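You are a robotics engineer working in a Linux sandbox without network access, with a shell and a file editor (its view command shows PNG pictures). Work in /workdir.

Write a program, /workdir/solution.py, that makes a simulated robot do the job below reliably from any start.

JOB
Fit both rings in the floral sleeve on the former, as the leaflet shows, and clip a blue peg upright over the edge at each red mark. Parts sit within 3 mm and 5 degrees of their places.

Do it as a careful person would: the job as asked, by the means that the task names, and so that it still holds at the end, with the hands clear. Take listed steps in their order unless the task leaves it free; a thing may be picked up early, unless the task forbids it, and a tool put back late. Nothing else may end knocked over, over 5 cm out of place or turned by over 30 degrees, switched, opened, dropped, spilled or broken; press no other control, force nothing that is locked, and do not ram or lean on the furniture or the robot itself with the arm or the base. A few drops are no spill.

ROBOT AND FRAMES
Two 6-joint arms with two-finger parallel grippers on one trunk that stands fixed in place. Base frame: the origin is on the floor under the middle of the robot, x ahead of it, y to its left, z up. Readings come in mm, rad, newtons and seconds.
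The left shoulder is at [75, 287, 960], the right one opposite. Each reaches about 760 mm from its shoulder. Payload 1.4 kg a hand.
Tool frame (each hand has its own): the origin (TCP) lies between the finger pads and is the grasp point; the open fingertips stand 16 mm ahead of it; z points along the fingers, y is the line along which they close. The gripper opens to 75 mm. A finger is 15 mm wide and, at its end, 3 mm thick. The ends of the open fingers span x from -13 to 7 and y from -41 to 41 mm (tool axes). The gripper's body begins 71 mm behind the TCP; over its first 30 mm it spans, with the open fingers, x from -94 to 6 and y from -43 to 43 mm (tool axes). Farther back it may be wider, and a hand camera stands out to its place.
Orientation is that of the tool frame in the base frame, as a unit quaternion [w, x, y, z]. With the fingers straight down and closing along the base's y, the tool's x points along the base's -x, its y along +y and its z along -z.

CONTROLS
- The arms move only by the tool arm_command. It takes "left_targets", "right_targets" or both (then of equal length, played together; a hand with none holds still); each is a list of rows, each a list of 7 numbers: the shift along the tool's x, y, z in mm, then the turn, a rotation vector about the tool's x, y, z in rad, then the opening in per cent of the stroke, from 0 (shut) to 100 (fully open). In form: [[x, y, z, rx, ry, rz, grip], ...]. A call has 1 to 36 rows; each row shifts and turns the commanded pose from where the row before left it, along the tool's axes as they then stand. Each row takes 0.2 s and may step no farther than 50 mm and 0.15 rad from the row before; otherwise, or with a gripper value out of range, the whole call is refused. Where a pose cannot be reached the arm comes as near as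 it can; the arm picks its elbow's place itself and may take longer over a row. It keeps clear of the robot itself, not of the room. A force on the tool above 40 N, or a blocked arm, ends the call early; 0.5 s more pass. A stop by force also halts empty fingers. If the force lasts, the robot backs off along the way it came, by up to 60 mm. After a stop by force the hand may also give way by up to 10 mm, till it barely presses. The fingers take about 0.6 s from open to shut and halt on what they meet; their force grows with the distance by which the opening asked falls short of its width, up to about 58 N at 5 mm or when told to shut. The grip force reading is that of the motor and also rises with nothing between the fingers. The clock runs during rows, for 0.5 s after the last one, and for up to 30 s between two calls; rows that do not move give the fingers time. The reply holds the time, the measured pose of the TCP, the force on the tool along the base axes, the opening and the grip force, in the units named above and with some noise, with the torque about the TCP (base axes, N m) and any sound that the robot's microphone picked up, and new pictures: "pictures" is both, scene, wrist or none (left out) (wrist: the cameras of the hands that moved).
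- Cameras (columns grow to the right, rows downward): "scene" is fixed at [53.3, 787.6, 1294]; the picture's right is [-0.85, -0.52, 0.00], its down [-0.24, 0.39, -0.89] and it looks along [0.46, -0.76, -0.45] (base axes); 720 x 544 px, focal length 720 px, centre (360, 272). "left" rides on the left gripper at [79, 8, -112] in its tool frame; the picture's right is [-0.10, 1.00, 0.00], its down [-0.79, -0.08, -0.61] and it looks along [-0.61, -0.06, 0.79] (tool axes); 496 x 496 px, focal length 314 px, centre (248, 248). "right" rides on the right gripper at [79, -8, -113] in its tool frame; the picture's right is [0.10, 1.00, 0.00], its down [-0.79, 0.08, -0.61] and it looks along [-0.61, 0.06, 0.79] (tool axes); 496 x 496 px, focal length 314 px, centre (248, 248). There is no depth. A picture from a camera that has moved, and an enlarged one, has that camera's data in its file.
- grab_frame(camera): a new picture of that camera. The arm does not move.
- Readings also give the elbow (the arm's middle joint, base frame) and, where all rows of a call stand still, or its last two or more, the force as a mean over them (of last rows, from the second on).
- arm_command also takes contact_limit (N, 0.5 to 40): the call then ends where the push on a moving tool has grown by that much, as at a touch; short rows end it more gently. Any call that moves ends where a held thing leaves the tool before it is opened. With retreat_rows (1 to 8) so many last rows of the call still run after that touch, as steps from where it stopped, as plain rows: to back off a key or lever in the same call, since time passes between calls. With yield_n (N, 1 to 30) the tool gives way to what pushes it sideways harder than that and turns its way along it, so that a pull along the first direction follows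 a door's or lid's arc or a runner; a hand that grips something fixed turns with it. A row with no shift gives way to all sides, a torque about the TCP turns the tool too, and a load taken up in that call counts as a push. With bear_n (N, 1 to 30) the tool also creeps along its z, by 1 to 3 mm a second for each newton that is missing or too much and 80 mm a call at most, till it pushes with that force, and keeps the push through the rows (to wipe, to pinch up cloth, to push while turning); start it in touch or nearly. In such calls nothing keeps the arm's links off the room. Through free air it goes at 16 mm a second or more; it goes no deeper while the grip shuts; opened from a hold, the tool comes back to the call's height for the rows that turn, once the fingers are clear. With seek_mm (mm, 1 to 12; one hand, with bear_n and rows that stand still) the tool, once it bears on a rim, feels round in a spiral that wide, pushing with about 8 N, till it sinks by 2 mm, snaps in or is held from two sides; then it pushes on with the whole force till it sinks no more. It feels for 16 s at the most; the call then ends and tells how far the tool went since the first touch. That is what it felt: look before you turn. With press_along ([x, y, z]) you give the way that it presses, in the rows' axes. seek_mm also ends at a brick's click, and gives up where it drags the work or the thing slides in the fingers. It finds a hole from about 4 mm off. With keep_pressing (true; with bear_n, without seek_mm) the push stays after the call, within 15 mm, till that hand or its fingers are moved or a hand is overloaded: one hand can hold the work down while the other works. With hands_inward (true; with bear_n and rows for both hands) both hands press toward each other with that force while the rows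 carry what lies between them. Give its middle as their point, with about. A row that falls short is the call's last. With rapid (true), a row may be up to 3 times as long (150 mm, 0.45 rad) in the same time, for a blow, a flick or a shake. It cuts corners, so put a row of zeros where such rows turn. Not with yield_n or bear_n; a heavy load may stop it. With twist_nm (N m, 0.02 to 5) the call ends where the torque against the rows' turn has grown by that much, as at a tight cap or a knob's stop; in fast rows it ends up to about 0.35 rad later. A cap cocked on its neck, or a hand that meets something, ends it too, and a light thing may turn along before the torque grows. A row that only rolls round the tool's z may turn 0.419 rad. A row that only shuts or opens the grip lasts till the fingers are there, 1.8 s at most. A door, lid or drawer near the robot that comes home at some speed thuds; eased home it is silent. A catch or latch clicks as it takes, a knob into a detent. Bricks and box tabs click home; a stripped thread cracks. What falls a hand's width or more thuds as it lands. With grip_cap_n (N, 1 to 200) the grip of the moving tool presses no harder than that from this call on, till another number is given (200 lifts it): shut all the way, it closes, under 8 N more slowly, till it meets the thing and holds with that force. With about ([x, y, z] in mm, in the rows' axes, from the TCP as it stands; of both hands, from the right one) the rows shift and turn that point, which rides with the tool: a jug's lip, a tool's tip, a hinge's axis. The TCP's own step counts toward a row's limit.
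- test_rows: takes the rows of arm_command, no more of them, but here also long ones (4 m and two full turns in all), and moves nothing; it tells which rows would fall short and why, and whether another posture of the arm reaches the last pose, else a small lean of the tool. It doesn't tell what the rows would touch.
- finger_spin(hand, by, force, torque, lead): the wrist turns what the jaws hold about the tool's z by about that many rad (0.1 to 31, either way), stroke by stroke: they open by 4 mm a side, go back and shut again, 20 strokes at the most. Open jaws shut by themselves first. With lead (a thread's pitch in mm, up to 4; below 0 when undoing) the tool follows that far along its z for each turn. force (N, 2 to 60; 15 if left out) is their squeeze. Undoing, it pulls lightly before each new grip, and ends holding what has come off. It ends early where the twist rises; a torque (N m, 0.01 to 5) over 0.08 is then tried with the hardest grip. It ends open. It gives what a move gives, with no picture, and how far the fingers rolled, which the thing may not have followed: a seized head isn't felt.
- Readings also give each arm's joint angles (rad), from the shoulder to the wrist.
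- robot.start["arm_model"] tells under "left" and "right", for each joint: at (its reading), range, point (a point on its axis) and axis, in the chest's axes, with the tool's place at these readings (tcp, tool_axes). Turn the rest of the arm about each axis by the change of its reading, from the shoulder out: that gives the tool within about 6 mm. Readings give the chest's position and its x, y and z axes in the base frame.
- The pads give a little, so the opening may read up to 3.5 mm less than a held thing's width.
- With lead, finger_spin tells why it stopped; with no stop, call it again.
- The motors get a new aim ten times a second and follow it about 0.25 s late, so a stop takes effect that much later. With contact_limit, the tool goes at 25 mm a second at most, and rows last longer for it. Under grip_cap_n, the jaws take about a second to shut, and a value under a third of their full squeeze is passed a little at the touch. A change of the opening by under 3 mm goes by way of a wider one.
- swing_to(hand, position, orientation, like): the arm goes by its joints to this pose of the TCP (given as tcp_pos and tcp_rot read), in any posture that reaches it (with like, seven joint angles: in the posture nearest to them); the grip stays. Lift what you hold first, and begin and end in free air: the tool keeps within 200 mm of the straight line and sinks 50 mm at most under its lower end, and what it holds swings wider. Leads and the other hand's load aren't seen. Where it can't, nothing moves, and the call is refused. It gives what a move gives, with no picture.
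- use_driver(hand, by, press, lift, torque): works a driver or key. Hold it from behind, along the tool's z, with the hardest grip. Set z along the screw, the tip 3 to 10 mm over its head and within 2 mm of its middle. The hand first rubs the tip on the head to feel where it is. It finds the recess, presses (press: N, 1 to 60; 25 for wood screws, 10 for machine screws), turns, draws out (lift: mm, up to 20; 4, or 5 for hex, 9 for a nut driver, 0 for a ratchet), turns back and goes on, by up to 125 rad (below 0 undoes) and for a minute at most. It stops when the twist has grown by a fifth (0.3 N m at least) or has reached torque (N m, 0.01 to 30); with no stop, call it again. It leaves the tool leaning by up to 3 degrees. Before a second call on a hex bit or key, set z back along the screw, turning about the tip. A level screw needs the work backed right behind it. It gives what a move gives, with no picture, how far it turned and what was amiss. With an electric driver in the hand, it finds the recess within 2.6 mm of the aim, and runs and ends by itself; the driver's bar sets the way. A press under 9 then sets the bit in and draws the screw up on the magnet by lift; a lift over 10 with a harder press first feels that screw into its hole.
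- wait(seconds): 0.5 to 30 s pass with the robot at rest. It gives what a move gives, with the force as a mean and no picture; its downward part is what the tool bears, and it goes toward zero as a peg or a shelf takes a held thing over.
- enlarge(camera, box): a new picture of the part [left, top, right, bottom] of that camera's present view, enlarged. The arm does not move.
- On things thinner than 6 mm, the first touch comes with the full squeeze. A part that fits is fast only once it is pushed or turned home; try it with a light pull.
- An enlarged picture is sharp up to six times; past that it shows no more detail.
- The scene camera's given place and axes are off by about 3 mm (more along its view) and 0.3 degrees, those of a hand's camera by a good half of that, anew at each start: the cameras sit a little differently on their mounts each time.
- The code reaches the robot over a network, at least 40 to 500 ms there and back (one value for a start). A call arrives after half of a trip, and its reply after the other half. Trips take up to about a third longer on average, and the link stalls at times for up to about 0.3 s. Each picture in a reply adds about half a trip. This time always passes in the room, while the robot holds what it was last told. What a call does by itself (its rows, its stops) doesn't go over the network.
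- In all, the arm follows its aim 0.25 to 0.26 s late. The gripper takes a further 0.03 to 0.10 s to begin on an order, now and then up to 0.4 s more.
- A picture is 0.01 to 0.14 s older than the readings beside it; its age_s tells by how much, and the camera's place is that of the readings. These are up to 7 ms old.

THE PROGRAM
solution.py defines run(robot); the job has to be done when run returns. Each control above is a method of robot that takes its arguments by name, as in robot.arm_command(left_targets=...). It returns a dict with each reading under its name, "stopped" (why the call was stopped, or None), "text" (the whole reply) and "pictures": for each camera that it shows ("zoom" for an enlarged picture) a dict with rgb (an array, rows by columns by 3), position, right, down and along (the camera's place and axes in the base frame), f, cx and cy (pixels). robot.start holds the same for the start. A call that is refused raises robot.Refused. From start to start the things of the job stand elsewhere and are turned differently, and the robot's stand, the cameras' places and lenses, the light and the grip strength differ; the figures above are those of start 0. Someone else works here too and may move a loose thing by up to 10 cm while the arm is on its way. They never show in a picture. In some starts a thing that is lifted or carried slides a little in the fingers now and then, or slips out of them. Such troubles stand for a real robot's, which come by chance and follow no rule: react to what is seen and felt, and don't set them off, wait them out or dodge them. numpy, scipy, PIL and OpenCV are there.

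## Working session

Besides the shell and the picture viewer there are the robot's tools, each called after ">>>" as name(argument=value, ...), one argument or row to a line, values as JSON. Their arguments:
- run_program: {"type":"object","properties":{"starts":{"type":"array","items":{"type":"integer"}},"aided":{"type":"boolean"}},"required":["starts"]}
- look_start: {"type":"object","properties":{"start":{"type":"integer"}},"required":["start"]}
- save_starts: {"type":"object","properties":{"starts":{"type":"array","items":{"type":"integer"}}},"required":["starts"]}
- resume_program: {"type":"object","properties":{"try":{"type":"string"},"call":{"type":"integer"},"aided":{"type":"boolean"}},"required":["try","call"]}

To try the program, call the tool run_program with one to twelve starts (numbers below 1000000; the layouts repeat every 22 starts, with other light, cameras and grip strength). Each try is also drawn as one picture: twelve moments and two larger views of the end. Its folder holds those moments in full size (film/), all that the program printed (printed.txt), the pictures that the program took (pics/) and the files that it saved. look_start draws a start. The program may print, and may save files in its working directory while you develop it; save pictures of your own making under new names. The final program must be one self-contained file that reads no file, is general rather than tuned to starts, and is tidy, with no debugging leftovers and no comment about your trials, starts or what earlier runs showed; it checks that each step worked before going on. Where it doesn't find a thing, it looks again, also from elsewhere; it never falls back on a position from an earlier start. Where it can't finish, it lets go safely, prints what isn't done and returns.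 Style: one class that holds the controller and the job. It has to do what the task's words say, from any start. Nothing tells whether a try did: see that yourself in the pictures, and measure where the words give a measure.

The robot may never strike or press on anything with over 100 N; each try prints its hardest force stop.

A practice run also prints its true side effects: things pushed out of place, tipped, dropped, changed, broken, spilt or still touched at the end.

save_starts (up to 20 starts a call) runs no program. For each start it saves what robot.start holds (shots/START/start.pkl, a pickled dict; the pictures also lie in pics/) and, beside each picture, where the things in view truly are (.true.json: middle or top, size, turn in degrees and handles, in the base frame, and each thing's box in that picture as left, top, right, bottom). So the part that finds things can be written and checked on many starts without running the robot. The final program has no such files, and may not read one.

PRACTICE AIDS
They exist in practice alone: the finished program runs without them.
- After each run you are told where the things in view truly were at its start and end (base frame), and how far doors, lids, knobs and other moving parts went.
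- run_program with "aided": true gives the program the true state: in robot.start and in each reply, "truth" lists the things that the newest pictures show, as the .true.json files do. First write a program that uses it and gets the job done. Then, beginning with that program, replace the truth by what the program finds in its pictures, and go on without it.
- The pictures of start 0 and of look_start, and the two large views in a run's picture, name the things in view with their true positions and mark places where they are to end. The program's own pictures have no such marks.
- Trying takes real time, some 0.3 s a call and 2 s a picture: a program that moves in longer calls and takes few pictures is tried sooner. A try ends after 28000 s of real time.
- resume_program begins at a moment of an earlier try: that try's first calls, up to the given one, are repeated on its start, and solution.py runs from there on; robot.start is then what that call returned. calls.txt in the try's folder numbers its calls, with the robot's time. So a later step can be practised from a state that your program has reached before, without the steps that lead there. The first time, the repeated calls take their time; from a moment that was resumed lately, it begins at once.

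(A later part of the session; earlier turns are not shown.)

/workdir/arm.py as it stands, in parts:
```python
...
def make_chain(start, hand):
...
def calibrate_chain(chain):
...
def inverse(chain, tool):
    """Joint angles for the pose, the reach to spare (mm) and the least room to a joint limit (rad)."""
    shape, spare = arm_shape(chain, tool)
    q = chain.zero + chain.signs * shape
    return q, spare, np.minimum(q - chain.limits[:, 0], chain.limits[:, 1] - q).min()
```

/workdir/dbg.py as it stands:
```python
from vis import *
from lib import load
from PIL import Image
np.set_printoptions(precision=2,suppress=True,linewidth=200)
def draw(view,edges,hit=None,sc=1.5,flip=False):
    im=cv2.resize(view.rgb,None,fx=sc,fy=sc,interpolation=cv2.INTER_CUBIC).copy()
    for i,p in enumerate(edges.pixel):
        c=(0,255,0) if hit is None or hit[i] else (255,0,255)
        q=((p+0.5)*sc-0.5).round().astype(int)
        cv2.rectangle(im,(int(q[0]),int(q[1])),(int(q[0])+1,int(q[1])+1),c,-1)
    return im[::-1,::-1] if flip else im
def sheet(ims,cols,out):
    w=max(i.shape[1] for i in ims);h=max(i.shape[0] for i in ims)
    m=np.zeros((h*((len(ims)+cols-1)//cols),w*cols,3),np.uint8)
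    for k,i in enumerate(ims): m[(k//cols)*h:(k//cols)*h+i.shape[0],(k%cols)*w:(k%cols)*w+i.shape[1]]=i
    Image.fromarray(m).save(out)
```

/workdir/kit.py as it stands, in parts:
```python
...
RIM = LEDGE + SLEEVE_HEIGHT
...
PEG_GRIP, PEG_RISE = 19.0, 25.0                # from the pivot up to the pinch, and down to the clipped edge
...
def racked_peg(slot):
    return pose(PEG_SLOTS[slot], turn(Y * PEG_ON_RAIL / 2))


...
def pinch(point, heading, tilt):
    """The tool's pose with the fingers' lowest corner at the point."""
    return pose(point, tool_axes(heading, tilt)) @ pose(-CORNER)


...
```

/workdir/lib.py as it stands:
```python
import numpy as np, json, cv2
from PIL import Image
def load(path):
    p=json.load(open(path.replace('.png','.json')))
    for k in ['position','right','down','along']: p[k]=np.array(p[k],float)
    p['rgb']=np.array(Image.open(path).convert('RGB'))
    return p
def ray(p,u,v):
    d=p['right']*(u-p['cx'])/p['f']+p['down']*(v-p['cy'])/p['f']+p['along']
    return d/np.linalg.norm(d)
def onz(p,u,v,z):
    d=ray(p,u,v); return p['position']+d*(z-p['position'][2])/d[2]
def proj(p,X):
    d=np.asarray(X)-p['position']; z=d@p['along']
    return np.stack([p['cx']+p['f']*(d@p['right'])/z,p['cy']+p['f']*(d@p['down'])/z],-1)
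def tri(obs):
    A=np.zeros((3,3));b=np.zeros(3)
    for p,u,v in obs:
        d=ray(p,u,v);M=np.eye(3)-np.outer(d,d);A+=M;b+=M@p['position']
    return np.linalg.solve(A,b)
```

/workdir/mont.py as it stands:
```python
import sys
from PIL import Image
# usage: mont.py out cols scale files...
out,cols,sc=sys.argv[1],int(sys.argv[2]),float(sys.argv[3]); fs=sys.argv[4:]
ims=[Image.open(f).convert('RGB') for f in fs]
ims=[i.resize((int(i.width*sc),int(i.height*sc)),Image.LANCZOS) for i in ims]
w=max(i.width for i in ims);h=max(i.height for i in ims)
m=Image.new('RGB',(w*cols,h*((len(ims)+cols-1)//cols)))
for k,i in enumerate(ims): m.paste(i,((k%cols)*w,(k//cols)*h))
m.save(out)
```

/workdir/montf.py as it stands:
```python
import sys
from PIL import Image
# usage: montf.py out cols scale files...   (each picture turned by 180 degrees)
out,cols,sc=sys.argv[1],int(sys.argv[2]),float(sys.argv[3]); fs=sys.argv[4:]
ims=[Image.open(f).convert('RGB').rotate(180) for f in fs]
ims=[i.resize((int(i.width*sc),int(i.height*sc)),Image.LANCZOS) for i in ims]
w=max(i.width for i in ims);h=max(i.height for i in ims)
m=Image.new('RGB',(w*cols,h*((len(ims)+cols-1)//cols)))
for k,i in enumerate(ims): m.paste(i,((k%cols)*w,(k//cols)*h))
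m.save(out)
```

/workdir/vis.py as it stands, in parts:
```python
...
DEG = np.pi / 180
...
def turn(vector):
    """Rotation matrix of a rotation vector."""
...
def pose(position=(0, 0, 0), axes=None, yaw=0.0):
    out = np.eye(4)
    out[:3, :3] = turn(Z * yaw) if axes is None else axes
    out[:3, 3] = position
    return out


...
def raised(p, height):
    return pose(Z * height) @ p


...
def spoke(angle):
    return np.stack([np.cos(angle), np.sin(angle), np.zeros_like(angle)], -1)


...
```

```bash
cd /workdir && cat runs/017_start4/log.txt | cut -c1-260; cat runs/017_start4/printed.txt
```

```text
[123 t199] UNREACH right [[-4.44, 0.21]]
[126 t201]   L1l sc0.75 [0.  1.  1.3][0.1 1.  0.3] board:43/0.93 former:70/1.00 sleeve:81/0.95
[127 t201]   L2r sc0.74 [-1.6 -2.3  1.4][-0.  -0.3 -0.8] board:53/0.81 former:51/0.94 sleeve:64/1.00
[128 t205]    settled 0 [ 0.5 -0.4  1.1] [-0.3 -0.3 -0.3]
[129 t206]    settled 1 [-0.5 -0.5 -1.4] [0.5 0.1 0.3]
[129 t206] === saved atbase
[130 t206] TRUTH [{'name': 'spoked ring', 'centre': [634.0, -60.0, 888.0], 'size': [146.0, 146.0, 14.0], 'yaw': -90.0, 'tilt': 0, 'foot_top_z': [881.0, 895.0]}]
[131 t209]   tip left 20 (9, 0) r 86.38 az 22.6 z 11.4 F r/t/z [9.98 2.38 1.2 ] e [ 46.   0. -33. -67. -93.  22.]
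[131 t209]   tip right 20 (9, 0) r 85.23 az 19.82 z 12.64 F r/t/z [9.39 2.38 0.7 ] e [  69.   16.    8.   50. -134.   15.]
[132 t211]   tip left 16 (9, 1.3) r 85.03 az 19.18 z 10.37 F r/t/z [10.51  3.92  2.2 ] e [ 36.  -1. -36. -73. -87.  17.]
[132 t211]   tip right 16 (9, 1.3) r 84.57 az 16.42 z 16.68 F r/t/z [ 8.75  5.2  -0.9 ] e [  60.   -6.   21.   47. -139.    9.]
[133 t212]   tip left 11 (9, 1.3) r 72.04 az 11.01 z 29.68 F r/t/z [6.15 1.35 1.4 ] e [ 34.   6. -12. -35. -80.  14.]
[133 t212]   tip right 11 (9, 1.3) r 82.53 az 11.2 z 19.35 F r/t/z [ 8.53  2.4  -0.1 ] e [  58.    0.   13.   35. -132.   10.]
[134 t212] TRUTH [{'name': 'spoked ring', 'centre': [633.0, -60.0, 889.0], 'size': [146.0, 146.0, 14.0], 'yaw': -90.0, 'tilt': 0, 'foot_top_z': [881.0, 897.0]}]
[135 t215]   tip left 6 (9, 1.3) r 71.96 az 8.85 z 25.43 F r/t/z [6.8  2.61 2.2 ] e [ 35.   7. -20. -24. -90.  12.]
[135 t215]   tip right 6 (9, 1.3) r 82.08 az 3.87 z 14.12 F r/t/z [ 8.76  3.86 -1.  ] e [  57.   -5.    2.   22. -129.   12.]
[136 t216]   tip left 2 (9, 1.3) r 71.58 az 6.49 z 25.32 F r/t/z [8.79 4.37 3.3 ] e [ 39.  16. -31. -16. -89.   8.]
[136 t216]   tip right 2 (9, 1.3) r 82.49 az 1.45 z 15.53 F r/t/z [ 7.3   3.79 -1.3 ] e [  56.  -12.    7.   26. -123.   14.]
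[137 t216] TRUTH [{'name': 'spoked ring', 'centre': [634.0, -60.0, 888.0], 'size': [146.0, 146.0, 14.0], 'yaw': -91.0, 'tilt': 0, 'foot_top_z': [881.0, 896.0]}]
[138 t218]   tip left -3 (9, 1.3) r 71.05 az 2.58 z 25.04 F r/t/z [10.05  8.37  4.5 ] e [ 47.  21. -30. -17. -79.   5.]
[138 t218]   tip right -3 (9, 1.3) r 82.74 az -2.21 z 18.69 F r/t/z [ 7.96  3.03 -1.9 ] e [  64.   -9.    9.    9. -116.   20.]
[139 t220]   tip left -7 (9, 1.3) r 70.57 az -3.95 z 25.07 F r/t/z [6.34 2.58 1.8 ] e [ 54.  17. -20.  -5. -78.   7.]
[139 t220]   tip right -7 (9, 1.3) r 84.07 az -9.0 z 17.26 F r/t/z [ 8.87  3.51 -0.7 ] e [  62.   -6.   -8.   -2. -103.   21.]
[140 t220] TRUTH [{'name': 'spoked ring', 'centre': [635.0, -59.0, 889.0], 'size': [146.0, 146.0, 14.0], 'yaw': -93.0, 'tilt': 0, 'foot_top_z': [881.0, 897.0]}]
[141 t222]   tip left -7 (0, 0) r 82.7 az -8.79 z 23.31 F r/t/z [0.42 1.93 1.8 ] e [-4. 23. -1. 23. 24. -9.]
[141 t222]   tip right -7 (0, 0) r 87.73 az -9.25 z 13.36 F r/t/z [-0.71  0.46 -0.8 ] e [ 3. -5. -5. -5.  5.  4.]
[142 t222] TRUTH [{'name': 'spoked ring', 'centre': [635.0, -59.0, 888.0], 'size': [146.0, 146.0, 14.0], 'yaw': -92.0, 'tilt': 0, 'foot_top_z': [881.0, 896.0]}]
[142 t222] NEAR right [3, 20]
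```

```bash
cd /workdir && cat exp3.py exp4.py; for r in 009_start3 010_start2; do echo == $r; cut -c1-200 runs/$r/printed.txt | tail -50; done; ls runs/017_start4/film runs/017_start4/pics
```

```text
def run(robot):
    j=Job(robot)
    t={x['name']:x for x in robot.start['truth']}
    j.board=pose(np.array(t['spoked ring']['centre'])*[1,1,0]+[5,240,752]); j.furnish()
    P=lambda p,hd,ti,ro=0: pose(p,tool_axes(hd*DEG,ti*DEG,ro*DEG))
    for h,y in(('left',330),('right',-300)): j.swing(h,inverse(j.arms[h].chain,pose([330,y,1020],tool_axes(0,15*DEG)))[0])
    h='right'; a=j.arms[h]
    v=j.snap(h); j.calibrate_camera(h,v); j.look(h,v)
    j.go(h,P([-30,-160,220],20,40)); j.look(h)
    j.go(h,P([200,-90,200],20,40)); j.look(h)
    for p in ([290,-30,40],[290,-110,40],[290,50,40]):
        j.snap(h,np.array(p),130)
    j.go(h,P([-130,-200,250],0,20))
    j.swing(h,inverse(j.arms[h].chain,pose([300,-480,1050],tool_axes(-20*DEG,15*DEG)))[0])
    h='left'; a=j.arms[h]
    v=j.snap(h); j.calibrate_camera(h,v); j.look(h,v)
    j.go(h,P([-175,50,230],-70,35)); j.look(h)
    j.go(h,P([-170,-30,150],-90,45)); j.look(h)
    j.go(h,P([-167,-80,110],-90,45)); j.look(h)
    j.snap(h,PEG_SLOTS[0],100); j.snap(h,PEG_SLOTS[0]+[0,0,-20],50);j.snap(h,PEG_SLOTS[0]+[0,0,15],50)
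    print(j.tool(h)@a.mount)
    j.go(h,P([-185,-80,110],-70,45)); j.look(h)
    j.snap(h,PEG_SLOTS[0],100)
    print(j.tool(h)@a.mount)
def run(robot):
    j=Job(robot)
    t={x['name']:x for x in robot.start['truth']}
    j.board=pose(np.array(t['spoked ring']['centre'])*[1,1,0]+[5,240,752]); j.furnish()
    j.world['sleeve']=thing(sleeve_solids(),pose([0,190,0]),doubt([1,1,0],0))
    P=lambda p,hd,ti,ro=0: pose(p,tool_axes(hd*DEG,ti*DEG,ro*DEG))
    for h,y in(('left',330),('right',-300)): j.swing(h,inverse(j.arms[h].chain,pose([330,y,1020],tool_axes(0,15*DEG)))[0])
    for h in HANDS:
        v=j.snap(h); j.calibrate_camera(h,v); j.look(h,v)
    j.go('left',P([-160,150,260],-40,25)); j.look('left')
    h='right'; a=j.arms[h]
    j.go(h,P([-100,-120,230],40,25)); j.look(h)
    def yaw(turned):
        f=j.world['former']; j.world['former']=moved(f,nudge(f.pose,np.r_[0,0,0,0,0,turned/2*DEG]),doubt([0.7,0.7,0],[0,0,abs(turned)/3+1]))
        j.look('left'); f=j.world['former']; print('former',f.pose[:3,3],yaw_of(f.pose)/DEG)
    def state(tag):
        p=j.tool(h); r=robot.wait(seconds=0.5); print(tag,p[:3,3],'hd %.1f'%(np.arctan2(p[1,2],p[0,2])/DEG),r[h+'_contact_force'],r[h+'_ft_torque'],r[h+'_grip_width'])
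    def post(az,z): return P(42*spoke(az*DEG)+Z*z,az-180,30)
    j.set_grip(h,40); j.go(h,post(240,170)); j.look(h); j.settle(h,post(240,160),spread(1,2),tries=3)
    j.go(h,post(240,118),pace=10); j.settle(h,post(240,118),spread(1,2),tries=3); state('free')
    j.set_grip(h,0,rest=5); state('held')
    for az in range(235,205,-5):
        j.go(h,post(az,118),pace=5); state(az); 
    yaw(-30)
    for z in (124,130,136,142,148):
        j.go(h,post(210,z),pace=5); state(z)
    j.go(h,post(210,118),pace=5); j.set_grip(h,40,rest=4); state('open'); j.go(h,post(210,190)); yaw(0)
    j.go(h,P([-130,-260,200],60,20))
    for k in range(4):
        for _ in range(5): robot.wait(seconds=30)
        r=robot.grab_frame(camera='scene'); print(r['time_s'],[(x['centre'],) for x in r['truth'] if x['name']=='blue peg'][:3],[x for x in r['truth'] if x['name']=='blue peg lever'][:1])
== 009_start3
== 010_start2
mount left [  78.43    6.21 -111.37] [  78.9     6.93 -112.19] 0.8446357621269446
  L1 l t3 sc0.79 [-1.7 -0.6 -2.3][ 0.3  1.2 -3.8] board:395/0.98 former:403/0.97 plain:288/1.00 spoked:26/1.00 sleeve:153/0.98 
mount right [  79.8    -7.07 -112.69] [  80.55   -8.19 -111.71] 0.8543620349113843
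  L2 r t3 sc0.75 [-0.3  0.5  4.5][ 0.2 -0.3  1.2] board:556/0.94 former:398/0.96 spoked:373/0.99 sleeve:132/0.94 
  L3 r t11 sc0.79 [ 1.2 -4.  -6.3][-0.5  0.2 -0.1] board:357/0.90 former:703/0.99 plain:288/0.99 spoked:190/0.99 sleeve:188/0.90 
  L4 l t17 sc0.76 [ 9.1  8.6 -1.2][1.6 0.3 0. ] board:370/0.95 former:635/0.94 spoked:377/0.99 sleeve:163/0.95 
  L5 l t23 sc0.71 [ 0.4 -0.7 -1.1][ 0.3 -0.4  0. ] board:166/0.92 former:437/0.88 spoked:170/0.93 sleeve:100/1.00 
  L6 l t26 sc0.66 [-1.3 -1.5 -0.1][-0.1  0.  -0.2] board:134/0.84 former:367/0.83 spoked:100/0.96 sleeve:61/1.00 
over az 174.2 r 82.5 z 24.9 [-0.7, -0.1, -1.0]
down az 178.7 r 76.9 z 23.1 [-0.6, -0.5, 3.6]
mid az 156.2 r 73.1 z 23.7 [0.3, -1.1, 0.8]
end az 135.1 r 72.9 z 23.0 [-0.9, -0.4, 2.0]
  L7 r t40 sc0.81 [-0.1 -0.3 -0.2][ 0.  -0.1  0.1] board:177/0.99 former:703/0.99 spoked:185/0.99 sleeve:98/0.94 
former [ 0.94  0.28 -0.  ] 0.5434348673213574
  L8 l t44 sc0.66 [0.1 0.2 0. ][-0. -0. -0.] board:135/0.86 former:368/0.81 spoked:100/0.94 sleeve:60/1.00 
over az 175.1 r 82.3 z 26.5 [-1.6, 1.2, -0.1]
down az 178.7 r 70.9 z 22.5 [-0.4, 1.7, 3.6]
mid az 163.6 r 70.4 z 23.3 [-1.8, -0.9, 2.4]
end az 136.2 r 69.9 z 22.4 [-3.0, 1.5, 3.4]
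  L9 r t57 sc0.81 [-0.2 -0.1  0. ][ 0.  -0.   0.1] board:176/0.99 former:705/0.99 spoked:184/0.99 sleeve:99/0.92 
former [ 1.23  0.34 -0.  ] 0.4506535893107652
  L10 l t60 sc0.67 [ 0.  -0.  -0.1][-0.  0. -0.] board:135/0.88 former:369/0.84 spoked:100/0.92 sleeve:60/1.00 
over az 175.4 r 82.4 z 25.1 [-1.1, 0.9, 0.3]
down az 185.8 r 68.2 z 21.3 [-4.6, 1.1, 7.3]
mid az 175.0 r 69.6 z 21.9 [-7.8, 0.5, 6.9]
end az 162.8 r 70.2 z 21.6 [-9.2, 1.3, 9.2]
  L11 r t75 sc0.82 [-0.3 -0.1 -0. ][0.  0.1 0.1] board:175/0.99 former:707/0.99 spoked:184/0.99 sleeve:99/0.95 
former [1.2  0.67 0.  ] 0.26265879296948647
  L12 l t78 sc0.70 [0.4 0.2 0.2][-0.  -0.1  0.1] board:176/0.93 former:279/0.83 spoked:264/0.97 sleeve:47/1.00 
beside az 159.9 r 98.3 z 16.4 [-2.0, 1.3, -0.1]
in az 160.3 r 92.7 z 14.9 [-9.4, 4.0, 8.0]
end az 153.2 r 91.2 z 15.6 [-10.1, -0.1, 5.1]
  L13 r t89 sc0.75 [-0.3  0.4 -0.3][-0.   0.   0.1] board:216/0.93 former:706/0.99 plain:72/0.92 spoked:184/0.99 sleeve:95/0.42 
former [1.28 0.48 0.  ] 0.2735787270290913
  L14 l t92 sc0.67 [-0.1  0.1 -0.3][-0.   0.1  0. ] board:176/0.94 former:277/0.84 spoked:263/0.97 sleeve:47/0.45 
beside az 160.0 r 97.7 z 15.6 [-1.3, 1.4, 0.4]
in az 160.2 r 93.2 z 14.2 [-12.8, 5.1, 10.3]
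end az 155.8 r 92.0 z 14.1 [-11.8, 1.4, 6.5]
  L15 r t103 sc0.75 [-0.3  0.4 -0.3][-0.  0.  0.] board:217/0.91 former:707/0.98 plain:75/0.89 spoked:184/0.99 sleeve:96/0.40 
former [1.33 0.63 0.  ] 0.038316223754839424
runs/017_start4/film:
00_194s.png
01_205s.png
02_205s.png
03_207s.png
04_213s.png
05_213s.png
06_217s.png
07_217s.png
08_220s.png
09_223s.png
10_223s.png
11_225s.png

runs/017_start4/pics:
150_zoom.json
150_zoom.png
153_left.json
153_left.png
154_right.json
154_right.png
158_scene.json
158_scene.png
162_scene.json
162_scene.png
165_scene.json
165_scene.png
168_scene.json
168_scene.png
170_scene.json
170_scene.png
```

```bash
cd /workdir && cut -c1-200 runs/011_start4/printed.txt | tail -50; cat runs/015_start4/log.txt | cut -c1-230 | tail -32
```

```text
mount left [  79.63    8.45 -112.17] [  78.99    6.91 -112.08] 0.7749243753200985
  L1 l t4 sc0.79 [-0.7 -1.9 -0.8][-1.2  0.6  0.6] board:330/0.98 former:475/0.97 plain:288/1.00 sleeve:206/0.95 
mount right [  78.68   -6.49 -110.5 ] [  80.3    -7.34 -111.69] 0.8276720005157587
  L2 r t4 sc0.66 [0.5 1.4 6.8][ 1.2 -0.9  3. ] board:610/0.92 former:275/0.97 spoked:373/0.99 sleeve:164/0.99 
  L3 l t13 sc0.66 [-0.8  5.4 -3.8][ 0.5 -0.   0.1] board:438/0.86 former:705/0.98 spoked:267/0.99 sleeve:302/0.97 
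  L4 r t19 sc0.67 [  1.4  -9.7 -10.2][-0.5 -0.  -0. ] board:274/0.78 former:690/0.91 plain:162/0.91 spoked:106/0.99 sleeve:184/0.83 
  L5 r t25 sc0.63 [4.7 1.1 3.9][-0.3  0.   0.1] board:225/0.70 former:596/0.88 plain:202/0.92 sleeve:228/0.87 
Traceback (most recent call last):
  File "solution.py", line 851, in run
    j.set_grip(h,40); j.go(h,post(240,170)); j.look(h); j.settle(h,post(240,160),spread(1,2),tries=3)
                                                        ~~~~~~~~^^^^^^^^^^^^^^^^^^^^^^^^^^^^^^^^^^^^^
  File "solution.py", line 745, in settle
    done = self.follow(hand, [arm.q + change], pace=6.0)
  File "solution.py", line 721, in follow
    self.send(hand, aims, rest)
    ~~~~~~~~~^^^^^^^^^^^^^^^^^^
  File "solution.py", line 694, in send
    reply = self.note(self.robot.arm_command(**{hand + '_targets': part.tolist()}, **options))
                      ~~~~~~~~~~~~~~~~~~~~~~^^^^^^^^^^^^^^^^^^^^^^^^^^^^^^^^^^^^^^^^^^^^^^^^^
Refused: row 1 steps farther than a row can; nothing moved
[187 t272]     s [ 0.7  0.7  1.8 -0.  -0.6 -0.1] [ 0.  -3.4  0.  -5.2 -1.7  0. ] [  0.6  -5.9  11.6 -13.   -0.2  -0.4]
[188 t274]     s [ 0.2  0.4  1.3 -0.1 -0.2 -0.1] [ 0.  -2.7  0.  -1.6 -1.2  0. ] [ 0.9 -0.6 -0.3 -0.1 -4.1 -4. ]
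[188 t274]    settled 2 [ 0.5 -0.1  1.3] [-0.2 -0.2 -0.5]
[189 t275] grip 38.7
[189 t275] === saved hub
[190 t277] P0 F [0.6, 0.4, -0.2] [0.03, -0.05, 0.02] tool [0.   0.   0.08] [ 0.   -0.01 -0.  ] e [ -2.9 -17.1  -3.9  -4.7  -3.5  -0.5]
[192 t279] P2 F [3.0, 0.4, 2.2] [-0.12, 0.07, -0.01] tool [-0.69  0.04 -1.2 ] [ 0.02 -0.06  0.03] e [-1.  20.8 -6.5 37.7  5.3 -0.2]
[194 t282] P4 F [-0.4, 1.1, 2.9] [-0.04, 0.02, -0.02] tool [-1.27  0.1  -2.03] [ 0.01 -0.13  0.02] e [ -2.7  41.1 -10.3  73.8   8.3  -0.6]
[196 t285] P6 F [-1.1, -0.2, 3.6] [0.01, 0.03, -0.09] tool [-1.57 -0.11 -2.93] [-0.09  0.14  0.02] e [-2.3 51.6  6.9 92.5 13.6 -0.7]
[197 t285]   L2l sc0.73 [ 0.1  0.8 -0. ][-0.   0.   0.1] board:131/0.91 former:343/0.92 sleeve:261/0.93 spoked:244/0.95
[199 t290] turn2 F [0.7, -0.3, 5.7] [-0.01, -0.06, 0.49] tool [ 1.04 -1.19 -0.74] [ 0.48  0.16 -9.09] e [-1.  41.4 32.1 85.6 63.8 46.9]
[200 t290]   L3l sc0.76 [-0.7  0.1 -0.1][-0.   0.   0.1] board:140/1.00 former:298/0.93 sleeve:274/0.91 spoked:267/0.95
[200 t290] former [ 0.95  0.75 -0.7 ] 0.06 -5.48 -8.54
[200 t290] placed spoked [-0.01  0.52  3.44] 0.58 267 0.95
[202 t296] turn4 F [0.2, -0.2, 4.7] [0.08, 0.04, 0.07] tool [ 2.28 -2.74  2.3 ] [  0.51   0.31 -22.19] e [-2.6 42.8 42.2 78.1 18.2  4.6]
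[203 t296]   L4l sc0.64 [-0.5  0.3  0.1][-0.   0.   0.1] board:141/0.99 former:335/0.90 sleeve:272/0.93 spoked:243/0.44
[203 t296] former [ 1.03  2.01 -0.66] 0.1 -9.26 -21.64
[203 t296] placed spoked [ 0.22 -0.82  3.39] 0.58 243 0.44
[205 t302] turn6 F [-0.2, -0.4, 4.6] [0.01, -0.02, 0.08] tool [ 3.48 -8.99 -0.17] [ -0.23  -0.03 -32.65] e [ 5.6 45.8 27.8 84.1  0.1 14.4]
[206 t302]   L5l sc0.59 [-0.8  0.3  0.2][ 0. -0.  0.] board:140/0.97 former:334/0.88 sleeve:285/0.90 spoked:273/0.34
[206 t302] former [ 0.92  2.1  -0.46] 0.11 -9.33 -32.1
[206 t302] placed spoked [ 0.55 -1.01  3.19] 0.58 273 0.34
[208 t308] turn8 F [-1.0, -1.7, 5.0] [-0.04, 0.17, 0.25] tool [  4.38 -12.66   0.16] [ -0.71  -0.27 -41.91] e [13.9 52.8 14.5 87.3 -1.5 36.2]
[209 t308]   L6l sc0.59 [-0.5  0.1  0.1][0.  0.  0.1] board:140/0.94 former:331/0.87 sleeve:290/0.93 spoked:289/0.29
[209 t308] former [ 0.66  2.09 -0.58] 0.22 -9.47 -41.36
[209 t308] placed spoked [ 1.   -1.13  3.32] 0.58 289 0.29
[211 t313] relax F [-1.1, -0.6, 0.0] [-0.03, 0.0, -0.02] tool [  5.54 -13.4    2.  ] [ -0.52  -0.72 -41.91] e [ 3.6 13.2 -3.3 23.4 -4.6  3.7]
[214 t316]   L7l sc0.58 [-0.4  0.2  0.1][ 0.  -0.   0.1] board:139/0.99 former:340/0.89 sleeve:304/0.93 spoked:329/0.31
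[214 t316] former [ 0.65  2.09 -0.51] -9.49 -41.36
[214 t316] placed spoked [ 1.01 -1.13  3.25] 0.58 329 0.31
[214 t316] placed sleeve [0.23 0.46 1.13] 0.53 304 0.93
[214 t316] === saved turned
```

```bash
cd /workdir && cut -c1-200 runs/012_start10/printed.txt | tail -40; python3 mont.py m0.png 2 1 runs/017_start4/film/03_207s.png runs/017_start4/film/04_213s.png runs/017_start4/pics/153_left.png runs/017_start4/pics/154_right.png
```

```text
mount left [  78.32    7.1  -111.21] [  78.44    6.73 -111.9 ] 0.7749499521058915
  L1 l t3 sc0.80 [-2.4  0.1 -0.1][ 0.5 -1.8  0.4] board:263/0.97 former:5/1.00 plain:288/1.00 sleeve:232/0.96 
mount right [  76.73   -9.91 -110.6 ] [  80.64   -8.95 -111.28] 0.8297931704865363
  L2 r t3 sc0.73 [ 1.1  0.7 -0.2][-0.   2.6  4.8] board:506/0.93 former:407/0.98 spoked:354/0.99 sleeve:145/0.94 
  L3 l t13 sc0.66 [-0.9  0.2 -0.4][ 0.2 -0.1  0.2] board:466/0.88 former:707/0.96 spoked:249/0.98 sleeve:267/0.94 
  L4 r t20 sc0.75 [ 2.4 -7.1 -0.9][-0.7 -1.  -0.2] board:266/0.91 former:703/0.94 plain:158/0.99 spoked:91/1.00 sleeve:193/0.94 
  L5 r t26 sc0.70 [ 2.1 -0.2  1.8][-0.1  0.2  0.1] board:187/0.87 former:465/0.94 plain:182/0.90 sleeve:235/0.96 
free [-20.63 -35.98 117.75] hd 60.8 [1.9, 0.8, -0.1] [-0.01, -0.04, -0.03] 40.1
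held [-20.7  -35.59 117.76] hd 60.5 [0.0, 0.6, 0.5] [0.02, -0.21, 0.01] 17.4
235 [-24.51 -33.8  118.01] hd 55.5 [3.6, -0.1, 0.2] [0.12, 0.24, 0.15] 17.4
230 [-27.44 -32.26 117.89] hd 50.9 [2.8, -1.1, -0.9] [0.09, 0.2, 0.14] 17.4
225 [-29.42 -29.86 117.72] hd 46.0 [3.5, 0.1, -0.7] [0.07, 0.12, 0.2] 17.4
220 [-31.73 -26.85 117.69] hd 40.7 [2.2, -1.1, -0.6] [0.12, 0.07, 0.19] 17.4
215 [-33.99 -24.29 117.98] hd 35.9 [1.9, -1.1, -0.6] [0.16, 0.09, 0.2] 17.4
210 [-36.63 -20.71 117.87] hd 31.1 [2.6, -0.6, -0.8] [0.13, 0.1, 0.15] 17.4
  L6 l t55 sc0.66 [-0.2 -0.3 -0.2][-0.  -0.1 -0. ] board:419/0.87 former:651/0.97 spoked:198/0.98 sleeve:261/0.98 
former [-1.63 -0.91  0.  ] -27.485772383742514
124 [-37.   -21.21 118.69] hd 30.7 [1.0, -0.6, -4.5] [0.09, -0.12, 0.04] 17.4
130 [-37.46 -21.16 120.3 ] hd 30.6 [1.4, 0.5, -5.3] [0.07, -0.17, 0.06] 17.4
136 [-38.15 -21.08 124.19] hd 30.4 [1.2, 0.0, -6.9] [0.08, -0.16, 0.08] 17.5
142 [-45.55 -26.1  126.78] hd 30.6 [2.5, 0.2, -4.5] [-0.13, 0.01, 0.05] 17.4
148 [-49.46 -25.54 127.91] hd 31.2 [-0.2, 0.3, -5.5] [-0.1, 0.09, 0.09] 17.4
open [-37.53 -21.05 120.35] hd 29.2 [-0.2, 0.4, 1.4] [-0.01, 0.05, -0.02] 39.3
  L7 l t80 sc0.53 [-0.3 -0.4 -0.1][ 0.  -0.1 -0.1] board:467/0.83 former:725/0.54 spoked:264/0.98 sleeve:260/0.95 
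former [-1.6  -1.31  0.  ] -25.634670518888555
Traceback (most recent call last):
  File "solution.py", line 867, in run
    r=robot.grab_frame(camera='scene'); print(r['time_s'],[(x['centre'],) for x in r['truth'] if x['name']=='blue peg'][:3],[x for x in r['truth'] if x['name']=='blue peg lever'][:1])
                                              ~^^^^^^^^^^
KeyError: 'time_s'
```

View /workdir/m0.png

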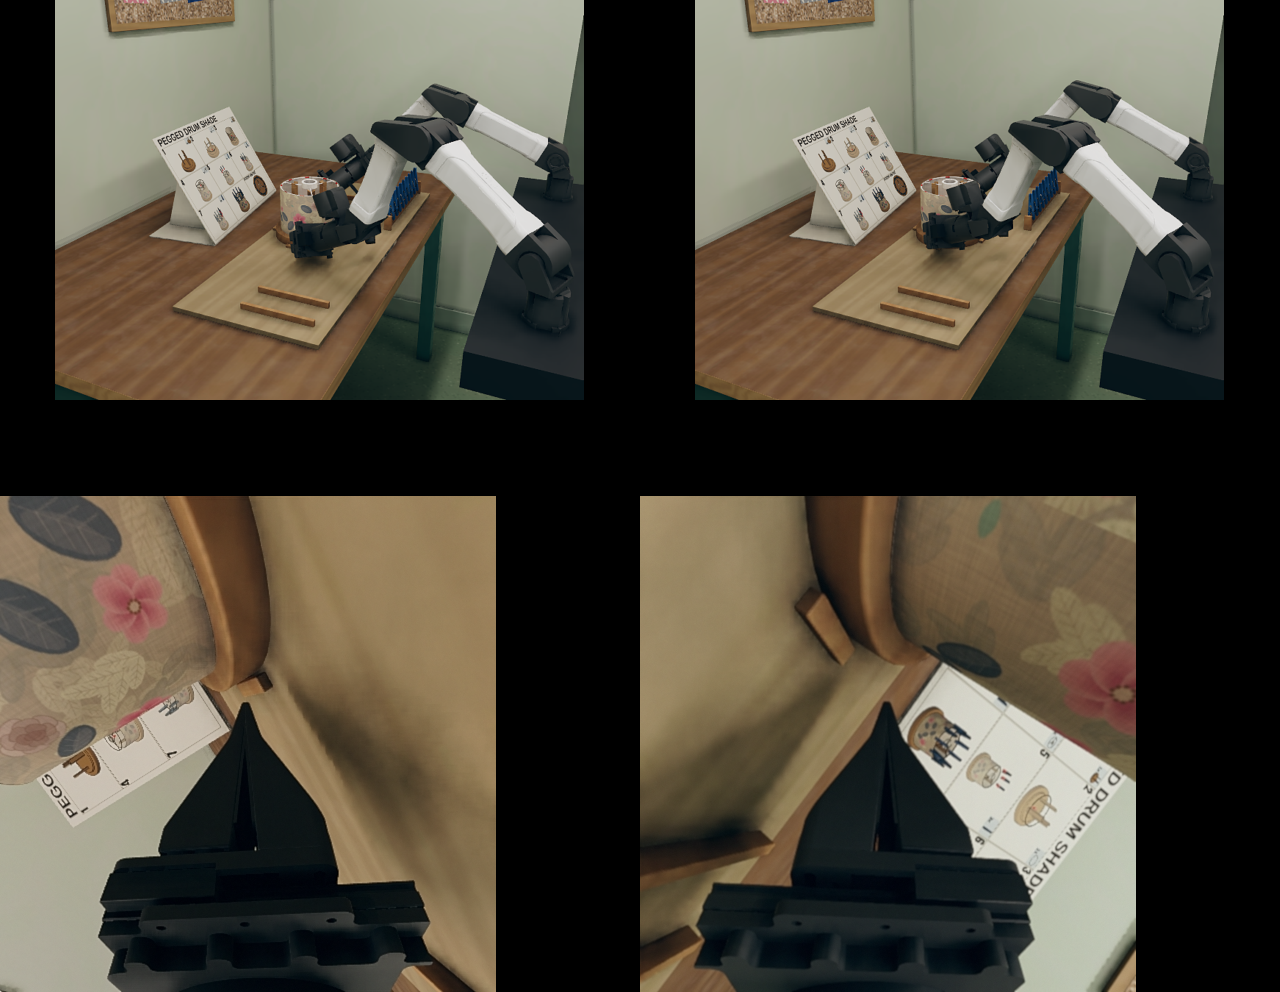

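```bash
cd /workdir && cat > reach3.py <<'EOF'
from kit import *
import pickle,sys
st=pickle.load(open('shots/4/start.pkl','rb'))
ch={h:calibrate_chain(make_chain(st,h)) for h in ('left','right')}
def ok(h,B,*Ts,sp=14):
    for T in Ts:
        q,s,room=inverse(ch[h],B@T)
        if s<sp or room<0.07: return False
    return True
def rng(h,B,f,sp=14):
    ts=[t for t in range(0,86) if ok(h,B,*f(t*DEG),sp=sp)]
    return f'{ts[0]:2d}-{ts[-1]:2d}' if ts else '  -  '
for Fm in [(634,40),(684,40),(634,-10),(634,-60),(684,-60),(534,-110),(584,-110),(684,-110)]:
    B=pose([*Fm,752]); print(Fm)
    for h in ch:
        def place(az,sg):
            P=pose(yaw=az*DEG)@pose([75,0,RIM+PEG_RISE],turn(Y*5*DEG))
            return lambda t:[raised(P,z)@pinch(Z*PEG_GRIP,sg*np.pi/2,t) for z in(0,25)]
        print(' ',h[0],'placeA',' '.join(f'{az}:{rng(h,B,place(az,-1))}' for az in (60,80,90,100,110,120,130,140,150,160,180)))
        print(' ',h[0],'placeB',' '.join(f'{az}:{rng(h,B,place(az,1))}' for az in (200,220,240,260,280,300)))
        for sg,n in((-1,'A'),(1,'B')):
            print(' ',h[0],'pick'+n,' ',' '.join(f'{s}:{rng(h,B,lambda t:[raised(racked_peg(s),z)@pinch(Z*PEG_GRIP,sg*85*DEG,t) for z in(0,40)])}' for s in range(9)))
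        print(' ',h[0],'post  ',' '.join(f'{az}:{rng(h,B,lambda t:[pinch(40*spoke(az*DEG)+Z*z,(az-180)*DEG,t) for z in(120,150)])}' for az in range(100,270,20)))
EOF
python3 reach3.py
```

```text
(634, 40)
  l placeA 60:51-85 80:44-85 90:42-85 100:40-85 110:41-85 120:43-85 130:51-85 140:  -   150:  -   160:  -   180:  -  
  l placeB 200:41-85 220:41-85 240:47-85 260:56-85 280:73-85 300:  -  
  l pickA   0:36-85 1:41-85 2:46-85 3:51-85 4:56-85 5:62-85 6:70-85 7:79-85 8:  -  
  l pickB   0:  -   1:  -   2:  -   3:  -   4:  -   5:  -   6:  -   7:  -   8:  -  
  l post   100:66-85 120:43-85 140:36-85 160:35-85 180:38-85 200:50-85 220:85-85 240:  -   260:  -  
  r placeA 60:  -   80:  -   90:80-85 100:70-85 110:62-85 120:57-85 130:53-85 140:50-85 150:49-85 160:49-85 180:59-85
  r placeB 200:  -   220:  -   240:61-85 260:49-85 280:50-85 300:56-85
  r pickA   0: 0-12 1: 0-17 2: 0-23 3: 0-29 4: 0-36 5: 0-45 6: 0-53 7: 0-62 8: 0-68
  r pickB   0: 2-85 1: 0-85 2: 0-84 3: 0-81 4: 0-75 5: 0-69 6: 0-63 7: 0-55 8: 0-46
  r post   100:  -   120:  -   140:  -   160:70-85 180:50-85 200:43-85 220:43-85 240:49-85 260:68-85
(684, 40)
  l placeA 60:63-85 80:54-85 90:52-85 100:51-85 110:52-85 120:56-85 130:67-85 140:  -   150:  -   160:  -   180:  -  
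  l placeB 200:54-85 220:51-85 240:56-85 260:66-85 280:  -   300:  -  
  l pickA   0:48-85 1:53-85 2:57-85 3:62-85 4:68-85 5:76-85 6:  -   7:  -   8:  -  
  l pickB   0:  -   1:  -   2:  -   3:  -   4:  -   5:  -   6:  -   7:  -   8:  -  
  l post   100:84-85 120:57-85 140:46-85 160:44-85 180:48-85 200:62-85 220:  -   240:  -   260:  -  
  r placeA 60:  -   80:  -   90:  -   100:82-85 110:73-85 120:66-85 130:62-85 140:60-85 150:59-85 160:61-85 180:78-85
  r placeB 200:  -   220:  -   240:74-85 260:60-85 280:61-85 300:68-85
  r pickA   0:  -   1:  -   2: 0- 2 3: 0- 7 4: 0-14 5: 0-24 6: 0-37 7: 0-51 8: 0-64
  r pickB   0:22-85 1:17-85 2:12-84 3: 7-83 4: 3-75 5: 0-66 6: 0-54 7: 0-40 8: 0-26
  r post   100:  -   120:  -   140:  -   160:83-85 180:60-85 200:53-85 220:53-85 240:62-85 260:  -  
(634, -10)
  l placeA 60:54-85 80:47-85 90:46-85 100:46-85 110:47-85 120:53-85 130:70-85 140:  -   150:  -   160:  -   180:  -  
  l placeB 200:46-85 220:47-85 240:53-85 260:64-85 280:  -   300:  -  
  l pickA   0:44-85 1:49-85 2:54-85 3:60-85 4:67-85 5:75-85 6:  -   7:  -   8:  -  
  l pickB   0:  -   1:  -   2:  -   3:  -   4:  -   5:  -   6:  -   7:  -   8:  -  
  l post   100:66-85 120:46-85 140:40-85 160:40-85 180:45-85 200:61-85 220:  -   240:  -   260:  -  
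  r placeA 60:  -   80:80-85 90:69-85 100:61-85 110:55-85 120:50-85 130:47-85 140:45-85 150:43-85 160:44-85 180:55-85
  r placeB 200:  -   220:  -   240:49-85 260:43-85 280:46-85 300:53-85
  r pickA   0: 0-20 1: 0-26 2: 0-33 3: 0-41 4: 0-50 5: 0-59 6: 0-65 7: 0-71 8: 0-78
  r pickB   0: 0-84 1: 0-84 2: 0-77 3: 0-71 4: 0-65 5: 0-58 6: 0-49 7: 0-41 8: 0-33
  r post   100:  -   120:  -   140:  -   160:56-85 180:42-85 200:38-85 220:38-85 240:45-85 260:66-85
(634, -60)
  l placeA 60:58-85 80:52-85 90:51-85 100:52-85 110:56-85 120:67-85 130:  -   140:  -   150:  -   160:  -   180:  -  
  l placeB 200:52-85 220:53-85 240:60-85 260:74-85 280:  -   300:  -  
  l pickA   0:52-85 1:58-85 2:64-85 3:71-85 4:84-85 5:  -   6:  -   7:  -   8:  -  
  l pickB   0:  -   1:  -   2:  -   3:  -   4:  -   5:  -   6:  -   7:  -   8:  -  
  l post   100:69-85 120:51-85 140:45-85 160:46-85 180:53-85 200:76-85 220:  -   240:  -   260:  -  
  r placeA 60:  -   80:69-85 90:60-85 100:54-85 110:48-85 120:45-85 130:42-85 140:40-85 150:38-85 160:39-85 180:51-85
  r placeB 200:  -   220:70-84 240:40-85 260:39-85 280:43-85 300:51-85
  r pickA   0: 0-31 1: 0-38 2: 0-47 3: 0-55 4: 0-63 5: 0-69 6: 0-75 7: 0-82 8: 0-84
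  r pickB   0: 0-80 1: 0-73 2: 0-67 3: 0-61 4: 0-53 5: 0-44 6: 0-36 7: 0-28 8: 0-22
  r post   100:  -   120:  -   140:80-85 160:46-85 180:36-85 200:33-85 220:35-85 240:42-85 260:66-85
(684, -60)
  l placeA 60:70-85 80:63-85 90:62-85 100:64-85 110:69-85 120:79-85 130:  -   140:  -   150:  -   160:  -   180:  -  
  l placeB 200:64-85 220:63-85 240:70-85 260:  -   280:  -   300:  -  
  l pickA   0:64-85 1:70-85 2:78-85 3:  -   4:  -   5:  -   6:  -   7:  -   8:  -  
  l pickB   0:  -   1:  -   2:  -   3:  -   4:  -   5:  -   6:  -   7:  -   8:  -  
  l post   100:  -   120:64-85 140:55-85 160:55-85 180:64-85 200:  -   220:  -   240:  -   260:  -  
  r placeA 60:  -   80:82-85 90:71-85 100:63-85 110:58-85 120:54-85 130:51-85 140:49-85 150:50-85 160:52-85 180:78-85
  r placeB 200:  -   220:84-85 240:53-85 260:49-85 280:53-85 300:62-85
  r pickA   0: 0- 8 1: 0-16 2: 0-27 3: 0-41 4: 0-54 5: 0-66 6: 3-76 7: 7-83 8:12-84
  r pickB   0: 6-81 1: 2-73 2: 0-63 3: 0-51 4: 0-36 5: 0-23 6: 0-13 7: 0- 7 8: 0- 2
  r post   100:  -   120:  -   140:  -   160:58-85 180:46-85 200:43-85 220:45-85 240:56-85 260:85-85
(534, -110)
  l placeA 60:44-85 80:40-85 90:39-85 100:41-85 110:46-85 120:63-85 130:  -   140:  -   150:  -   160:  -   180:  -  
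  l placeB 200:40-85 220:45-85 240:54-85 260:68-85 280:  -   300:  -  
  l pickA   0:44-85 1:50-85 2:57-85 3:64-85 4:73-85 5:  -   6:  -   7:  -   8:  -  
  l pickB   0:  -   1:  -   2:  -   3:  -   4:  -   5:  -   6:  -   7:  -   8:  -  
  l post   100:44-85 120:36-85 140:34-85 160:36-85 180:46-85 200:77-85 220:  -   240:  -   260:  -  
  r placeA 60:62-85 80:42-85 90:36-85 100:31-85 110:26-85 120:23-85 130:19-85 140:16-85 150:12-85 160: 8-85 180: 1-84
  r placeB 200: 0-29 220: 0-84 240: 7-85 260:15-85 280:21-85 300:29-85
  r pickA   0: 0-41 1: 0-48 2: 0-54 3: 0-61 4: 0-68 5: 0-75 6: 0-83 7: 0-84 8: 0-85
  r pickB   0: 0-64 1: 0-57 2: 0-51 3: 0-44 4: 0-38 5: 0-31 6: 0-24 7: 0-17 8: 0- 9
  r post   100:  -   120:  -   140:19-84 160:12-85 180:10-85 200:10-85 220:10-85 240:12-85 260:17-85
(584, -110)
  l placeA 60:53-85 80:49-85 90:49-85 100:51-85 110:57-85 120:75-85 130:  -   140:  -   150:  -   160:  -   180:  -  
  l placeB 200:48-85 220:52-85 240:60-85 260:77-85 280:  -   300:  -  
  l pickA   0:52-85 1:58-85 2:65-85 3:74-85 4:  -   5:  -   6:  -   7:  -   8:  -  
  l pickB   0:  -   1:  -   2:  -   3:  -   4:  -   5:  -   6:  -   7:  -   8:  -  
  l post   100:58-85 120:45-85 140:42-85 160:44-85 180:54-85 200:82-85 220:  -   240:  -   260:  -  
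  r placeA 60:72-85 80:51-85 90:44-85 100:39-85 110:35-85 120:31-85 130:28-85 140:25-85 150:23-85 160:21-85 180:18-84
  r placeB 200:  -   220:18-84 240:21-85 260:25-85 280:31-85 300:39-85
  r pickA   0: 0-46 1: 0-52 2: 0-58 3: 0-64 4: 0-70 5: 0-77 6: 0-85 7: 0-84 8: 0-85
  r pickB   0: 0-67 1: 0-61 2: 0-55 3: 0-48 4: 0-42 5: 0-36 6: 0-30 7: 0-23 8: 0-16
  r post   100:  -   120:  -   140:42-85 160:26-85 180:21-85 200:20-85 220:21-85 240:26-85 260:42-85
(684, -110)
  l placeA 60:76-85 80:70-85 90:70-85 100:73-85 110:81-85 120:  -   130:  -   140:  -   150:  -   160:  -   180:  -  
  l placeB 200:71-85 220:71-85 240:81-85 260:  -   280:  -   300:  -  
  l pickA   0:74-85 1:  -   2:  -   3:  -   4:  -   5:  -   6:  -   7:  -   8:  -  
  l pickB   0:  -   1:  -   2:  -   3:  -   4:  -   5:  -   6:  -   7:  -   8:  -  
  l post   100:  -   120:69-85 140:61-85 160:63-85 180:76-85 200:  -   220:  -   240:  -   260:  -  
  r placeA 60:  -   80:72-85 90:63-85 100:57-85 110:52-85 120:49-85 130:47-85 140:46-85 150:46-85 160:49-85 180:  -  
  r placeB 200:  -   220:66-85 240:47-85 260:46-85 280:51-85 300:61-85
  r pickA   0: 0-22 1: 0-35 2: 0-49 3: 0-62 4: 2-72 5: 6-81 6:10-84 7:16-85 8:20-85
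  r pickB   0: 0-67 1: 0-56 2: 0-42 3: 0-28 4: 0-17 5: 0- 9 6: 0- 4 7:  -   8:  -  
  r post   100:  -   120:  -   140:76-85 160:50-85 180:41-85 200:39-85 220:43-85 240:55-85 260:  -  
```

```bash
cd /workdir && cat leaf.py; ls runs/009_start3/pics | grep png; python3 mont.py m0.png 3 1 $(ls runs/009_start3/pics/*zoom.png | head -3)
```

```text
from dbg import *
from lib import ray
p=load('runs/009_start3/pics/014_zoom.png')
def R(x,y): return ray(p,496-x/1.3,496-(y-644)/1.3)
top=np.cross(R(72,665),R(556,745)); bot=np.cross(R(0,1000),R(494,1120))
left=np.cross(R(72,665),R(0,915)); right=np.cross(R(556,745),R(494,1120))
u=unit(np.cross(top,bot)); v=unit(np.cross(left,right)); print(u,v,u@v)
if u[1]>0: u=-u
if v[2]>0: v=-v
v=unit(v-u*(u@v))
n=np.cross(u,v); c=R(265,890)*300
def rect(q,out):
    s=np.linspace(-62,62,1240); U,V=np.meshgrid(s*0.8,s); U,V=np.meshgrid(s[140:1100],s)
    X=c+U[...,None]*u+V[...,None]*v
    z=X@q['along']; px=np.stack([q['cx']-.5+q['f']*(X@q['right'])/z,q['cy']-.5+q['f']*(X@q['down'])/z],-1).astype(np.float32)
    return cv2.remap(q['rgb'],px,None,cv2.INTER_CUBIC)
a=rect(p,0); b=rect(load('runs/009_start3/pics/015_zoom.png'),0)
m=b.sum(2)>0; a[m]=b[m]
a=np.clip(255*(a/200.)**0.7,0,255).astype(np.uint8)
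Image.fromarray(a).save('m0.png')
011_zoom.png
013_right.png
014_zoom.png
015_zoom.png
016_zoom.png
```

View /workdir/m0.png

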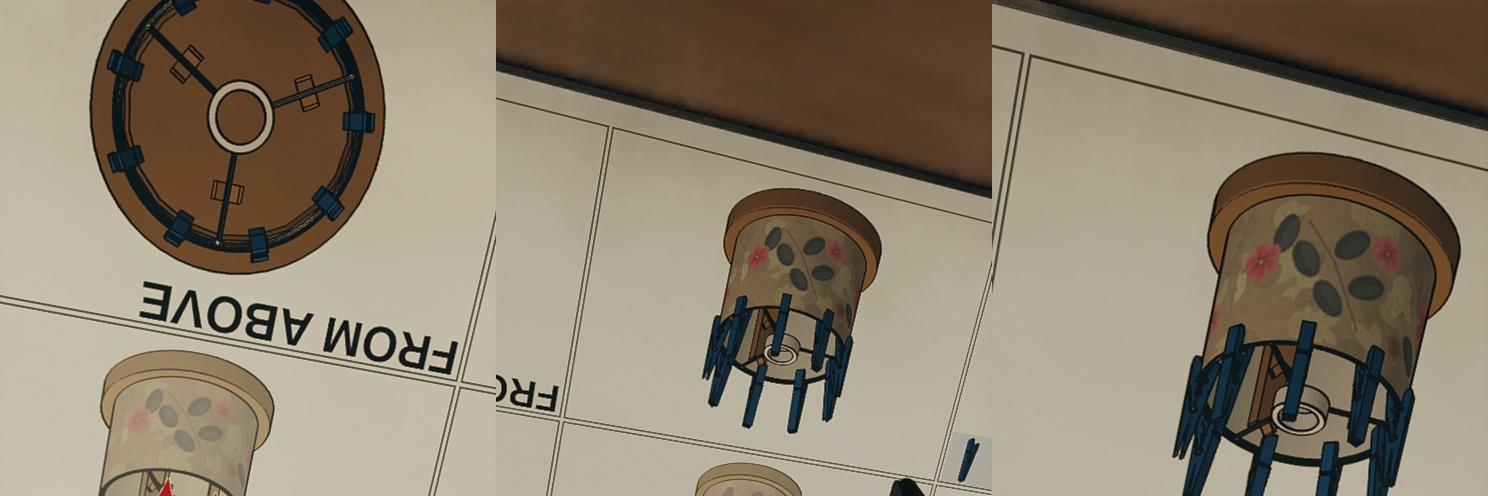

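```bash
cd /workdir && python3 montf.py m0.png 2 1.6 runs/009_start3/pics/013_right.png runs/009_start3/pics/011_zoom.png
```

```text
(no output)
```

View /workdir/m0.png

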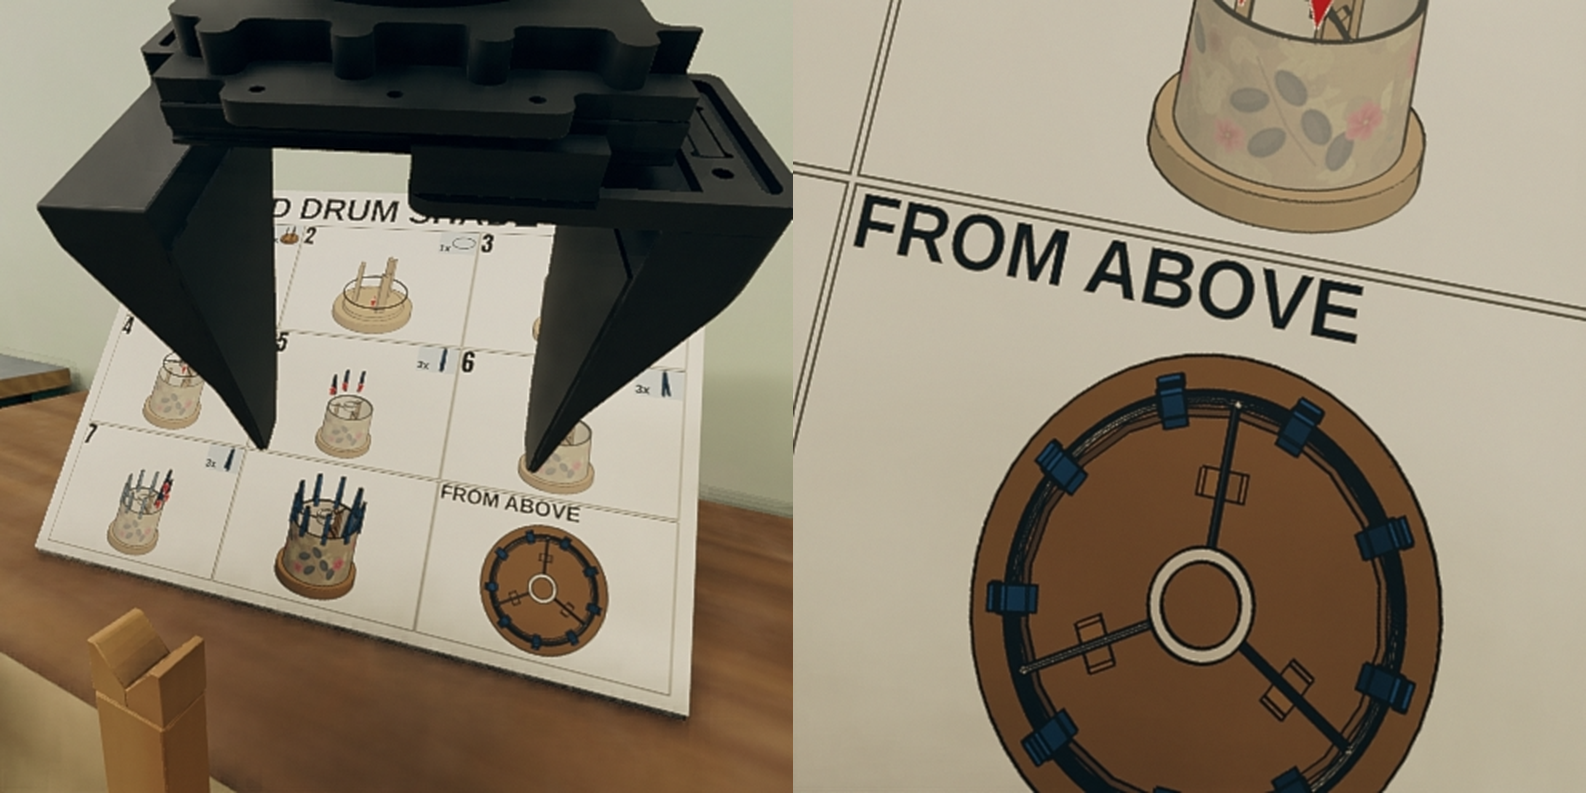

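```bash
cd /workdir && python3 mont.py m0.png 3 1.1 runs/014_start4/L00{5,6,7,8}_*.jpg runs/014_start4/L01{0,2}_*.jpg; cat runs/014_start4/calls.txt | sed -n 140,170p | cut -c1-150
```

```text
140 224.2 s grab_frame
141 226.5 s arm_command
142 227.6 s arm_command
143 228.9 s arm_command
144 230.0 s arm_command
145 231.2 s arm_command
146 232.3 s arm_command
147 232.7 s grab_frame
148 235.0 s arm_command
149 236.5 s arm_command
150 236.9 s enlarge
151 241.7 s arm_command
152 244.9 s arm_command
153 245.3 s grab_frame
154 247.5 s enlarge
155 250.9 s arm_command
156 252.0 s arm_command
157 253.2 s arm_command
158 254.2 s arm_command
159 254.6 s enlarge
160 259.0 s arm_command
161 259.4 s grab_frame
162 261.3 s enlarge
163 264.6 s arm_command
164 265.9 s arm_command
165 267.3 s arm_command
166 267.7 s enlarge
167 269.7 s enlarge
168 273.1 s arm_command
169 274.8 s arm_command
170 275.2 s grab_frame
```

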